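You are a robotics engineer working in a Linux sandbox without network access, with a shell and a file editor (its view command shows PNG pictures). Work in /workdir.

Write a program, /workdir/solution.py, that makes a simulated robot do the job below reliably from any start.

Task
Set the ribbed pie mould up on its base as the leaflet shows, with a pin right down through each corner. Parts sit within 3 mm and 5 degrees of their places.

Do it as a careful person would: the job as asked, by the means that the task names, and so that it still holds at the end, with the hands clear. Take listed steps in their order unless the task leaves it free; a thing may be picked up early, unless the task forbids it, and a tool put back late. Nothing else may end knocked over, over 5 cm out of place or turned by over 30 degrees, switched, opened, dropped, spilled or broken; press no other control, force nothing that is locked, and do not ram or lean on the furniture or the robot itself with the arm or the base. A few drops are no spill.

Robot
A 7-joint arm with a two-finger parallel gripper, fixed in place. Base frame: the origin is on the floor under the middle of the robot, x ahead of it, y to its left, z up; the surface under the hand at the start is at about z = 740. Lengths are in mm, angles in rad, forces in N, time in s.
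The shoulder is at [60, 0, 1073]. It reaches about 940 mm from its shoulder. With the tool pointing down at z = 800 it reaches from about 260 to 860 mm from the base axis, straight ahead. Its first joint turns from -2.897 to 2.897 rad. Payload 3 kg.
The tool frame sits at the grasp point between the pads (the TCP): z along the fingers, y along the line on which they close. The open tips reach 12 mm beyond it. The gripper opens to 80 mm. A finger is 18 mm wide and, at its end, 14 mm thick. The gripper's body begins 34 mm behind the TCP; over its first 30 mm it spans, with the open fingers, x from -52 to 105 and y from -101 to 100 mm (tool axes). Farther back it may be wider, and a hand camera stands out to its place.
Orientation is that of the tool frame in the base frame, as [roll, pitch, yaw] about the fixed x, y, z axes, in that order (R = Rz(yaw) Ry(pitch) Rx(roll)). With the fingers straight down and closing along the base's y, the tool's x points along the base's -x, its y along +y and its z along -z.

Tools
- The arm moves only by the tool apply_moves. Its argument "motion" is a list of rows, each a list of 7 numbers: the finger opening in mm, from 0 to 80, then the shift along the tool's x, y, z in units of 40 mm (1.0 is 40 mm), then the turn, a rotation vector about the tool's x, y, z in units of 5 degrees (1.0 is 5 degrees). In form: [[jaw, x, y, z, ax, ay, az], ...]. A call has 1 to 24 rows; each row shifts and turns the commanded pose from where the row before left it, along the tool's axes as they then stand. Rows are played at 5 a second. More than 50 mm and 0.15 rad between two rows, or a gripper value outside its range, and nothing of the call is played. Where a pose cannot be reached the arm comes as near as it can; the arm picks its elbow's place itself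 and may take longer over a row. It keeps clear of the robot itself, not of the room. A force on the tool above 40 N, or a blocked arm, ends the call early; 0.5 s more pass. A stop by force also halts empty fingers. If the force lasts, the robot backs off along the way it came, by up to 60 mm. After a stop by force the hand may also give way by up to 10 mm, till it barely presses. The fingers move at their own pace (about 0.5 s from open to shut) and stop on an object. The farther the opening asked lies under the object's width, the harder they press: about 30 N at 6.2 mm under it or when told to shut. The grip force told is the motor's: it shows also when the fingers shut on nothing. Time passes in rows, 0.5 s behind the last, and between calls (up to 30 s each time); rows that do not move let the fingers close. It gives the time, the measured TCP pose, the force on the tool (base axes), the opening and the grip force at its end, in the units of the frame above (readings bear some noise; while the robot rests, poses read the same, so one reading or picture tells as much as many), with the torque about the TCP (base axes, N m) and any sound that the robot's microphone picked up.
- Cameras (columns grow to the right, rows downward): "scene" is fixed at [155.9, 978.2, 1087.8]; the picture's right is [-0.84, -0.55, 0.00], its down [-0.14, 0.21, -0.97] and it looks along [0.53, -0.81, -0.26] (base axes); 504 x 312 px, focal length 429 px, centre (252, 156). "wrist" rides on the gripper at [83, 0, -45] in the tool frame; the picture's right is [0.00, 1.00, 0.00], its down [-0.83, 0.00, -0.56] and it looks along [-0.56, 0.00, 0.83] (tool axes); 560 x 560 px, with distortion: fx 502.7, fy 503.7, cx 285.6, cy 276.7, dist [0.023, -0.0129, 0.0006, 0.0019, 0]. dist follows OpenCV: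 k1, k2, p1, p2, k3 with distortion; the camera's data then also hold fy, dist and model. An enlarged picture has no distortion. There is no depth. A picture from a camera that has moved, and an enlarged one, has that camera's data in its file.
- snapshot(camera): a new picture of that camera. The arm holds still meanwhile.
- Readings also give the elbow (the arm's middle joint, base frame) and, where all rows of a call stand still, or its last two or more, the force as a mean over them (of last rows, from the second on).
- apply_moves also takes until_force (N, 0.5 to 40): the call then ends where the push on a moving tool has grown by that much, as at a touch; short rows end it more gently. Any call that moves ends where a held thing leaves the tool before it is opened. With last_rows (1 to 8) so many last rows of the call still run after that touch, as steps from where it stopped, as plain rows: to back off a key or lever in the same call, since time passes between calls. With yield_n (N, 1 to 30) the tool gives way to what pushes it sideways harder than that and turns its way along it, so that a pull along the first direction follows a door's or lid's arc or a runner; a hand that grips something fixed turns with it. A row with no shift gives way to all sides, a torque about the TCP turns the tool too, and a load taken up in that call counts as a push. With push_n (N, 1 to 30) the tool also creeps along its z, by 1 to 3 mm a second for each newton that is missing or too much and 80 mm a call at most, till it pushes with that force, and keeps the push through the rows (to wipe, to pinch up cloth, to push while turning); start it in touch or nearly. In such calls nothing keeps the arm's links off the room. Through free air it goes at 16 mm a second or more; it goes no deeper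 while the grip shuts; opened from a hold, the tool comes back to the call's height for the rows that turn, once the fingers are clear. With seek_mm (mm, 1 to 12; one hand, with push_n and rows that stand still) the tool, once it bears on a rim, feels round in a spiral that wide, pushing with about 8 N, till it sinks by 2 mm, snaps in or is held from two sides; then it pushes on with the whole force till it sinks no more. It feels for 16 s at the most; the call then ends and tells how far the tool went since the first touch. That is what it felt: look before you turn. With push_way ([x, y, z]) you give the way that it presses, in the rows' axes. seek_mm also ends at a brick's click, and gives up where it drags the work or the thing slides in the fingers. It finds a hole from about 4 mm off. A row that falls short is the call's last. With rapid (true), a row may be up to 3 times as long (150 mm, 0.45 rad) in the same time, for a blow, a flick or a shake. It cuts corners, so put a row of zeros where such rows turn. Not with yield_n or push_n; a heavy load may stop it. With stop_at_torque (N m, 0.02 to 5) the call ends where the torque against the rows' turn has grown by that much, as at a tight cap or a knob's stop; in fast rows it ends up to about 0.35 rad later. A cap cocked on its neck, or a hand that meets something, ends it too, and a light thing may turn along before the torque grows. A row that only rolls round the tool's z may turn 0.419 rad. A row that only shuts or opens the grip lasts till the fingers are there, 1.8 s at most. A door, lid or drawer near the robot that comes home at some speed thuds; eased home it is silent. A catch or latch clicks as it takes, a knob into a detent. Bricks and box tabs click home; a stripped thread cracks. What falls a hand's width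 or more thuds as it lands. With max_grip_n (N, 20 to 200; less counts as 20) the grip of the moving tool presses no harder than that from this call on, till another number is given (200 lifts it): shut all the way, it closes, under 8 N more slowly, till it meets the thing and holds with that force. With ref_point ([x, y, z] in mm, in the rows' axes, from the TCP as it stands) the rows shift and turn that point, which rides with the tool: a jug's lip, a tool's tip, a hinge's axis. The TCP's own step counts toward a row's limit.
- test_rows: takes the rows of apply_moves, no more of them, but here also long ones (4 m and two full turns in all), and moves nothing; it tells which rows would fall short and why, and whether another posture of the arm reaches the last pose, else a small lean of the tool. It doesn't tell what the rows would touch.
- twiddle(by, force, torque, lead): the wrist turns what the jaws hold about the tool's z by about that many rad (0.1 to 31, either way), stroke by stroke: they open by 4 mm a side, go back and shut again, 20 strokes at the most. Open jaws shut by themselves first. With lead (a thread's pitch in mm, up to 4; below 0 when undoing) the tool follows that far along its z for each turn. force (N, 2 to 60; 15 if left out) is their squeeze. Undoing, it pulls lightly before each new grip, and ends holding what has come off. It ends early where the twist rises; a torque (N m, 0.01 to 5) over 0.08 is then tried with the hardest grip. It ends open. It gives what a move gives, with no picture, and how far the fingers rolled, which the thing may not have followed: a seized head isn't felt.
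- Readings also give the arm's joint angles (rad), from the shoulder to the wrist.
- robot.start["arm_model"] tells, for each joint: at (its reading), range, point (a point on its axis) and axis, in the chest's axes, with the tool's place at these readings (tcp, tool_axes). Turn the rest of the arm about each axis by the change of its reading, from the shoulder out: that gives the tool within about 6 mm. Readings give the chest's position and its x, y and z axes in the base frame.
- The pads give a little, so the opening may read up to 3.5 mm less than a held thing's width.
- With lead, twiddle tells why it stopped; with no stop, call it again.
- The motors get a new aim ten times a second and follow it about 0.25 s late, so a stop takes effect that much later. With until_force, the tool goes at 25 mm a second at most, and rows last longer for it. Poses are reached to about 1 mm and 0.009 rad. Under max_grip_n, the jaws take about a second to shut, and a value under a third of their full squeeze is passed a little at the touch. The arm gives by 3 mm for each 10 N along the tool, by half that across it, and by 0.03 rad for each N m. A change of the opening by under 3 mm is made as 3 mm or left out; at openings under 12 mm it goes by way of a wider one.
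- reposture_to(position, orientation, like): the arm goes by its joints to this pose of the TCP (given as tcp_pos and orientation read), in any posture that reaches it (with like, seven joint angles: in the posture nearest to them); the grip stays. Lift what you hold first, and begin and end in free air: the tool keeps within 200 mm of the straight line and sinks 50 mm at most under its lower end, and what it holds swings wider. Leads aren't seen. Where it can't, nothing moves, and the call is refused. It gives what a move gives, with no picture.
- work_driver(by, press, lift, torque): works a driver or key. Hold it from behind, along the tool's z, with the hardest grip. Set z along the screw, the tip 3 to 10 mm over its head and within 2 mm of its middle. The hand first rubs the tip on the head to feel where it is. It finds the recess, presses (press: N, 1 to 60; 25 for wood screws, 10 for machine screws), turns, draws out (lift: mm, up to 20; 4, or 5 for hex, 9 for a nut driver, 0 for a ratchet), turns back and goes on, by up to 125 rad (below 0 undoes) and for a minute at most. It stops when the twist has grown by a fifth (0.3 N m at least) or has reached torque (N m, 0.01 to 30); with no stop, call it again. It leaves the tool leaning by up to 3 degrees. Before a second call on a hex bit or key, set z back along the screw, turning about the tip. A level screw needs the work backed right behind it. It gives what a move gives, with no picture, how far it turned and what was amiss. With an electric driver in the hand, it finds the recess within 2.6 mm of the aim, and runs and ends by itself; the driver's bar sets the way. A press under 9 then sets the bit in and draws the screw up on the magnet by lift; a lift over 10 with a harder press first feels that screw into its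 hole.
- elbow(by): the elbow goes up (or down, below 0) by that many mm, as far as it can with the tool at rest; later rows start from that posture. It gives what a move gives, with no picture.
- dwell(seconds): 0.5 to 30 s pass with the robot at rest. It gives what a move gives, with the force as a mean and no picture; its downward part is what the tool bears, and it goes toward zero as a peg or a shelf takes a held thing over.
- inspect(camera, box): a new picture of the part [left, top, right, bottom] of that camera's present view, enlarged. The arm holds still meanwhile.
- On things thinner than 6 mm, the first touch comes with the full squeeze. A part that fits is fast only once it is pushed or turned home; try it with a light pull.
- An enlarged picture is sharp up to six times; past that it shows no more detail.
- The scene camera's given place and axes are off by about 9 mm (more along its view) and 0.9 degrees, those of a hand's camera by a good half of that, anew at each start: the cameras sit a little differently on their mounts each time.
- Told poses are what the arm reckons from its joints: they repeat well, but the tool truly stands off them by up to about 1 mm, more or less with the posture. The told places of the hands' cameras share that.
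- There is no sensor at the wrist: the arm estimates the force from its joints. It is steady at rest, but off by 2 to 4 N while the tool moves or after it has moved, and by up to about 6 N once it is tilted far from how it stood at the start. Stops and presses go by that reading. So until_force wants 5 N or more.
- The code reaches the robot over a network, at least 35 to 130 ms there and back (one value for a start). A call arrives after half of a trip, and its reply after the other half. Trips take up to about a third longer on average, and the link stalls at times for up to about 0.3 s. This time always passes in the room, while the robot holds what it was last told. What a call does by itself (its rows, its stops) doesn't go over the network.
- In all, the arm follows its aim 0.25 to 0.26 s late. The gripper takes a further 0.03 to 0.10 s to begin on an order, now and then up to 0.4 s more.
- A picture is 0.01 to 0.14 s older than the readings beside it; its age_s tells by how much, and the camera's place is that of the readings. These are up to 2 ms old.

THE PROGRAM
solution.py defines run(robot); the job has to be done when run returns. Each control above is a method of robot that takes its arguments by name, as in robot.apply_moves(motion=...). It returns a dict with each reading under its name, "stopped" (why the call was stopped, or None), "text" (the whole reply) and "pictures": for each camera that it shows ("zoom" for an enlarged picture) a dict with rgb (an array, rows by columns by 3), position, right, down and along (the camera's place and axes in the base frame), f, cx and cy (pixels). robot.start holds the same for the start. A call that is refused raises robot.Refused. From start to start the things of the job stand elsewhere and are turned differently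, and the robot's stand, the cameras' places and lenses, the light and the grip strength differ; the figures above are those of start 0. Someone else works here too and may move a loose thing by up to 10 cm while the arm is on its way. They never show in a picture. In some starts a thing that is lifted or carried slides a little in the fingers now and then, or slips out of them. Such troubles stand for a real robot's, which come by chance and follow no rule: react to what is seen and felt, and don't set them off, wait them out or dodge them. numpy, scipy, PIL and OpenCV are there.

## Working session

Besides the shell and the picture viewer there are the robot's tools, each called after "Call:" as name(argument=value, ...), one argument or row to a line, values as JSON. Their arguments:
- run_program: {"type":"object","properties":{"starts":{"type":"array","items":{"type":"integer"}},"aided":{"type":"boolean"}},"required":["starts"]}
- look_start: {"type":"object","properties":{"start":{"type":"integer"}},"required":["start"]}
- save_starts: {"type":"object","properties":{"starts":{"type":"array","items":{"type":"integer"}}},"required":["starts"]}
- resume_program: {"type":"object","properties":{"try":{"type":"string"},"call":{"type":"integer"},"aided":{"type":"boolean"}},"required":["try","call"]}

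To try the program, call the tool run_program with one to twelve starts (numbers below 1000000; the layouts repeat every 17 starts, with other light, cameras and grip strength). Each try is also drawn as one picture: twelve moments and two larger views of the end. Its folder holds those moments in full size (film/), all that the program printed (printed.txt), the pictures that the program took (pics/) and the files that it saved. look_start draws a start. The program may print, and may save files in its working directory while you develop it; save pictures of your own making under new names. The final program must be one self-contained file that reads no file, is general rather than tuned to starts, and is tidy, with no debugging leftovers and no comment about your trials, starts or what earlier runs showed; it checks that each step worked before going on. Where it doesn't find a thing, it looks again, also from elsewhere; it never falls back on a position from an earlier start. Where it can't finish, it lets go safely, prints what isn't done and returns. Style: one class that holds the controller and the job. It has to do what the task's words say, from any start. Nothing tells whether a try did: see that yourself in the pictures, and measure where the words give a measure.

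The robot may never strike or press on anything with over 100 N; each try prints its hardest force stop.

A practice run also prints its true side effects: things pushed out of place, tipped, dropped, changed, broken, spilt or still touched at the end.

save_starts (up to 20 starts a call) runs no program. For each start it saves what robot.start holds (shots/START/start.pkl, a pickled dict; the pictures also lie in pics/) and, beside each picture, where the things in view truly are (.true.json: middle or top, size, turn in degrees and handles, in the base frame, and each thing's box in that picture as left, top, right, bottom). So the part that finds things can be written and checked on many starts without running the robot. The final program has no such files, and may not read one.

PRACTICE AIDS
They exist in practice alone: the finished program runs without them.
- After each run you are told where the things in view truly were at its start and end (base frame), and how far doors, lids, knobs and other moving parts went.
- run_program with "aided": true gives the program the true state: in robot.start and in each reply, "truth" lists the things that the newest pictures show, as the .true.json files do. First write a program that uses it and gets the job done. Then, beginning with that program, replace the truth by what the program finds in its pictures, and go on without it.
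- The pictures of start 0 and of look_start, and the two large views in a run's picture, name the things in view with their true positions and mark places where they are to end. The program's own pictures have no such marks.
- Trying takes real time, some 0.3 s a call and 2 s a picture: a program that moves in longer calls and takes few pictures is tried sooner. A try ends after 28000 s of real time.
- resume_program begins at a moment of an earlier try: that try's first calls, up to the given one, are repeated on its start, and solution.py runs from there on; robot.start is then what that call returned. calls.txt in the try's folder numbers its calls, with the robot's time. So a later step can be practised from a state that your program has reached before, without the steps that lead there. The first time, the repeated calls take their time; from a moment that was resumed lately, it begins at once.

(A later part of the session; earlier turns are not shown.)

```bash
cd /workdir && python - <<'E'
s=open('dev/score2.py').read()
i=s.index('D={'); j=s.index('for k,')
new='''D={
1013:((698,177,-176),[(788,184,-85),(609,171,-85)],[(697,214,-176),(703,142,-176)],[(613,135),(786,220),(606,207),(792,148)]),
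1014:((597,169,-164),[(683,194,-75),(511,143,-73)],[(607,134,-164),(586,203,-164)],[(694,159),(521,108),(673,228),(499,178)]),
1015:((589,232,163),[(676,206,-108),(503,259,72)],[(601,266,-17),(578,198,-17)],[(663,172),(491,225),(686,240),(515,293)]),
1016:((683,258,149),[(605,304,-121),(760,210,59)],[(702,288,-31),(664,226,149)],[(588,272),(741,179),(624,334),(779,242)]),
1017:((534,155,-66),[(570,72,-155),(499,237,-157)],[(567,169,-67),(502,139,-67)],[(537,57),(466,223),(532,253),(603,87)]),
1018:((554,257,-164),[(641,282,-75),(467,233,-75)],[(565,223,-164),(545,292,-164)],[(632,317),(477,198),(651,248),(458,267)]),
1019:((525,245,-110),[(495,161,160),(556,330,-19)],[(560,234,-110),(492,258,-110)],[(461,173),(523,343),(530,148),(590,318)]),
2040:((560,241,-21),[(477,274,68),(645,209,69)],[(574,275,-21),(548,207,-21)],[(632,175),(658,243),(464,240),(490,307)]),
2041:((619,313,-155),[(701,351,-65),(538,275,115)],[(634,280,-155),(604,346,-155)],[(715,318),(552,243),(522,308),(686,384)]),
2042:((620,324,177),[(710,320,-93),(530,330,-92)],[(622,360,-3),(618,288,-3)],[(711,356),(528,293),(708,283),(532,365)]),
2043:((556,213,155),[(639,175,65),(475,251,-114)],[(542,180,-25),(572,246,-25)],[(491,284),(654,207),(461,218),(624,142)]),
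2044:((585,276,6),[(495,265,-84),(675,285,97)],[(589,239,-174),(582,311,-173)],[(500,229),(678,249),(671,321),(492,300)]),
}
'''
exec(s[:i]+new+s[j:])
import cv2,glob
ims=[]
for s in D:
    f=sorted(glob.glob(f'runs/048_start{s}/pics/*wrist.png'))[-1]
    im=cv2.imread(f)[60:460,60:500].copy(); im=cv2.resize(im,(352,320)); cv2.putText(im,str(s),(5,22),0,0.8,(255,255,255),2); ims.append(im)
cv2.imwrite('pics/ends048.png',np.vstack([np.hstack(ims[i:i+4]) for i in (0,4,8)]))
E
cmp solution.py final_v1.py && cmp solution.py runs/048_start2044/solution.py && echo same
for d in runs/047_* runs/048_*; do echo -n "$(grep -c slipped $d/printed.txt) "; done; echo
cat runs/04[78]_*/printed.txt | sort | uniq -c
grep -n -i -E "open\(|pickle|truth|debug|trial|start [0-9]|imwrite|^class |print\(" solution.py
```

```text
1013 [0.8 0.8 1.9 2.7 2.3 1.1 0.5 1.8] worst mm 2.7 deg 1
1014 [0.5 1.3 0.4 1.2 0.6 1.7 0.7 1.8] worst mm 1.8 deg 1
1015 [1.  0.7 1.5 0.6 1.7 1.8 0.4 1.6] worst mm 1.8 deg 1
1016 [0.9 1.7 1.  1.2 1.6 1.9 1.3 0.6] worst mm 1.9 deg 0
1017 [1.  1.6 0.7 1.6 1.3 1.6 2.1 0.7] worst mm 2.1 deg 1
1018 [0.5 0.9 1.2 1.  1.5 0.6 1.  0.5] worst mm 1.5 deg 1
1019 [1.  0.5 1.8 1.1 0.7 1.5 2.  0.8] worst mm 2.0 deg 1
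2040 [1.3 1.  1.2 1.  0.9 1.3 1.  1.1] worst mm 1.3 deg 1
2041 [0.4 0.6 0.4 0.4 0.9 0.9 0.5 0.7] worst mm 0.9 deg 0
2042 [0.7 1.3 0.1 0.1 1.1 0.3 0.3 0.3] worst mm 1.3 deg 1
2043 [1.4 0.6 1.3 0.9 1.4 1.4 1.8 1.7] worst mm 1.8 deg 1
2044 [1.7 0.6 1.2 1.1 1.9 0.7 0.3 2.4] worst mm 2.4 deg 1
same
0 0 0 0 1 6 4 0 0 3 1 0 1 0 5 0 3 0 1 0 0 0 
      3 Setback: the end is not where it was.
     17 Setback: the end slipped out of the fingers.
      1 Setback: the pin is not where it was.
      7 Setback: the pin slipped out of the fingers.
      1 Setback: the side slipped out of the fingers.
     22 The mould is set up.
1053:class MouldJob:
2135:                print(f"Setback: {trouble}.")
2141:        print(f"Not done: {', '.join(left)} not in place." if left else
```

View /workdir/pics/ends048.png

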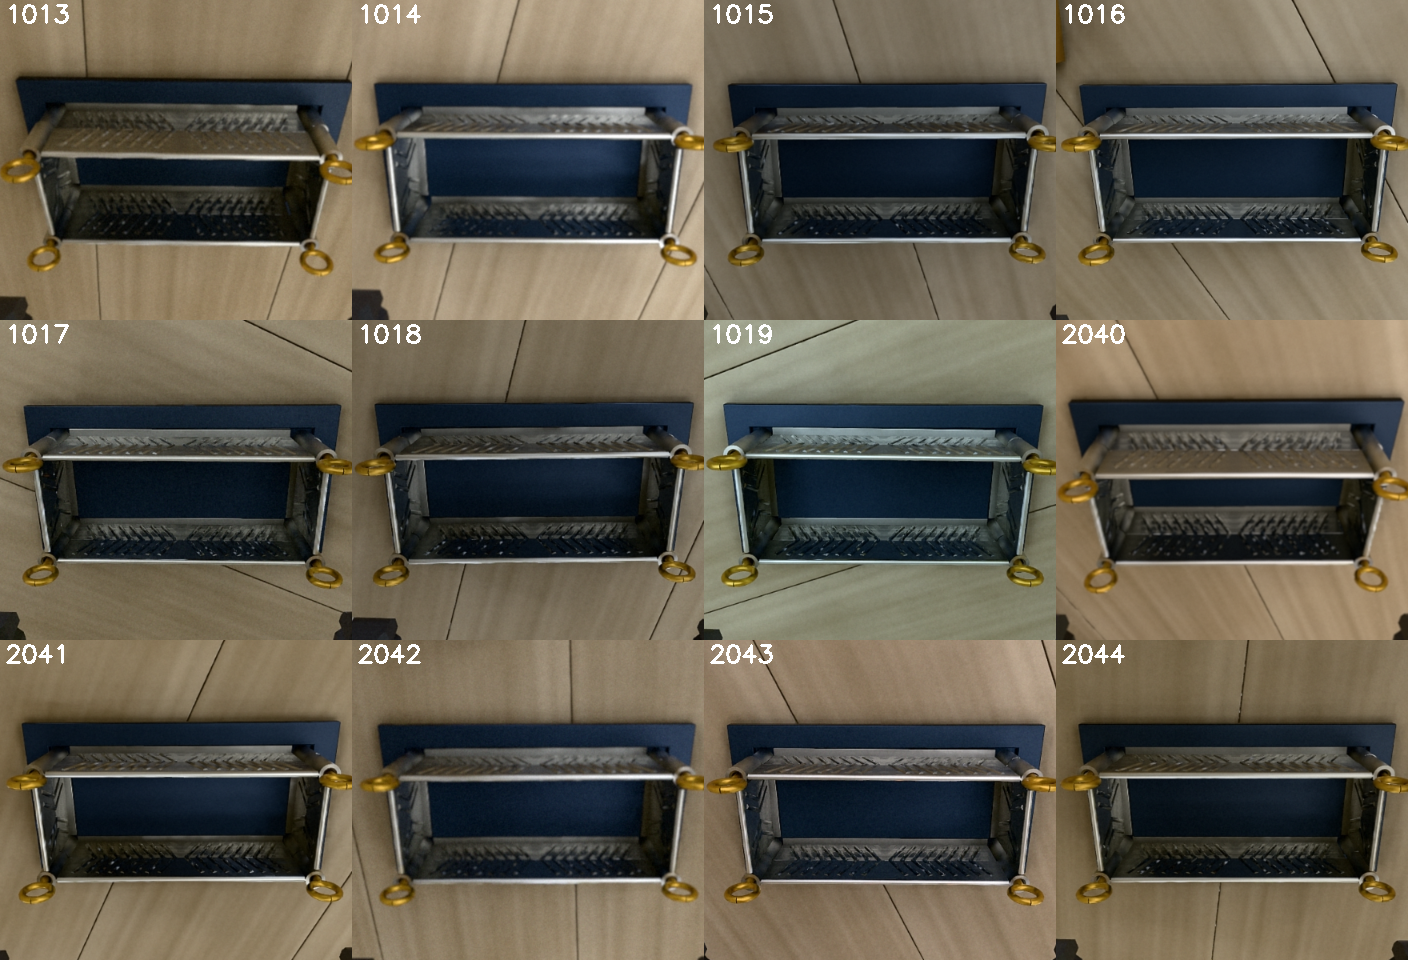

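View /workdir/runs/048_start1017/film.png

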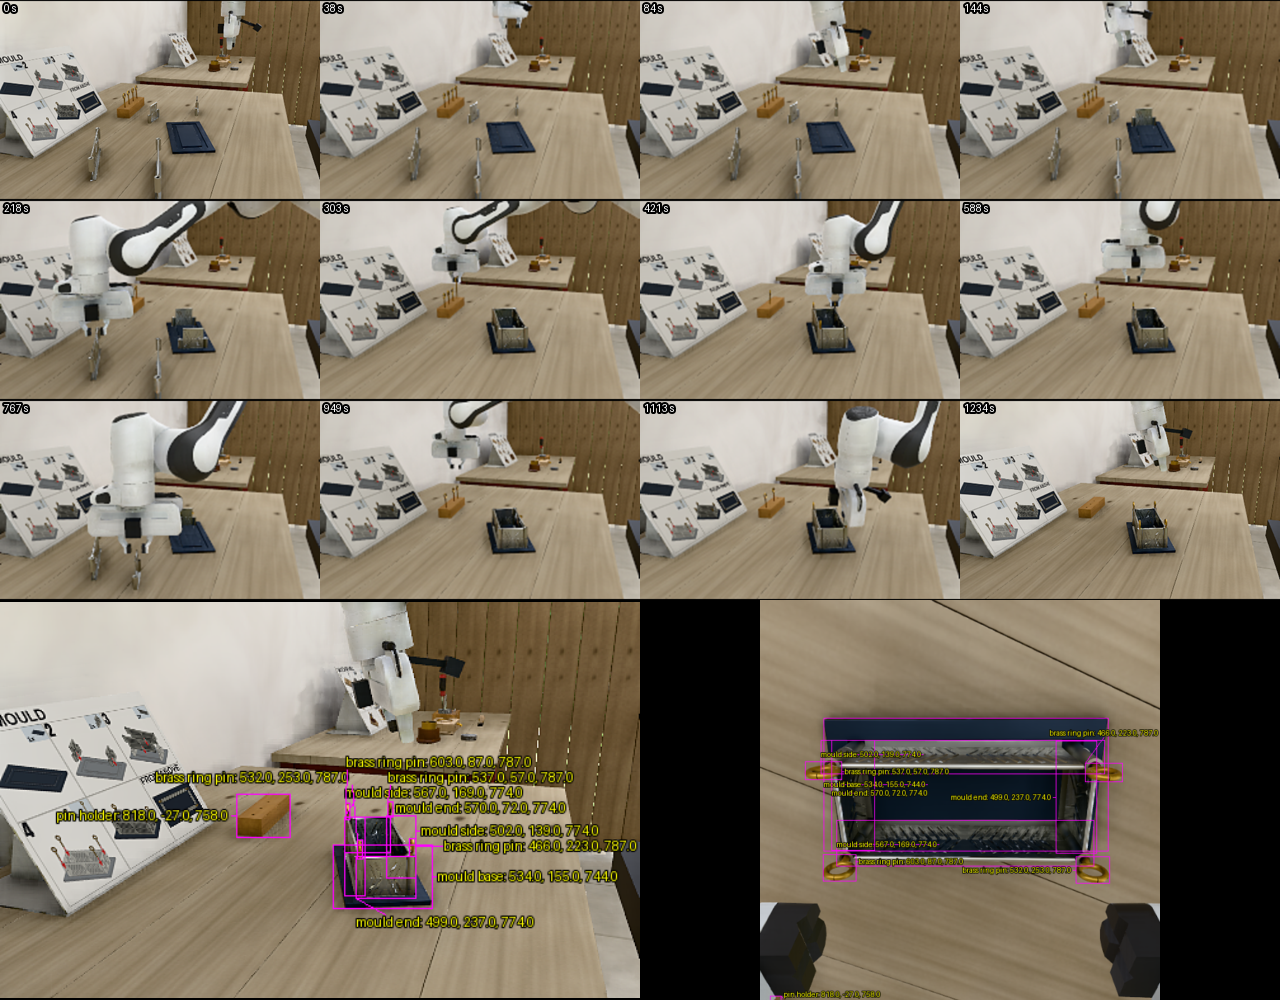

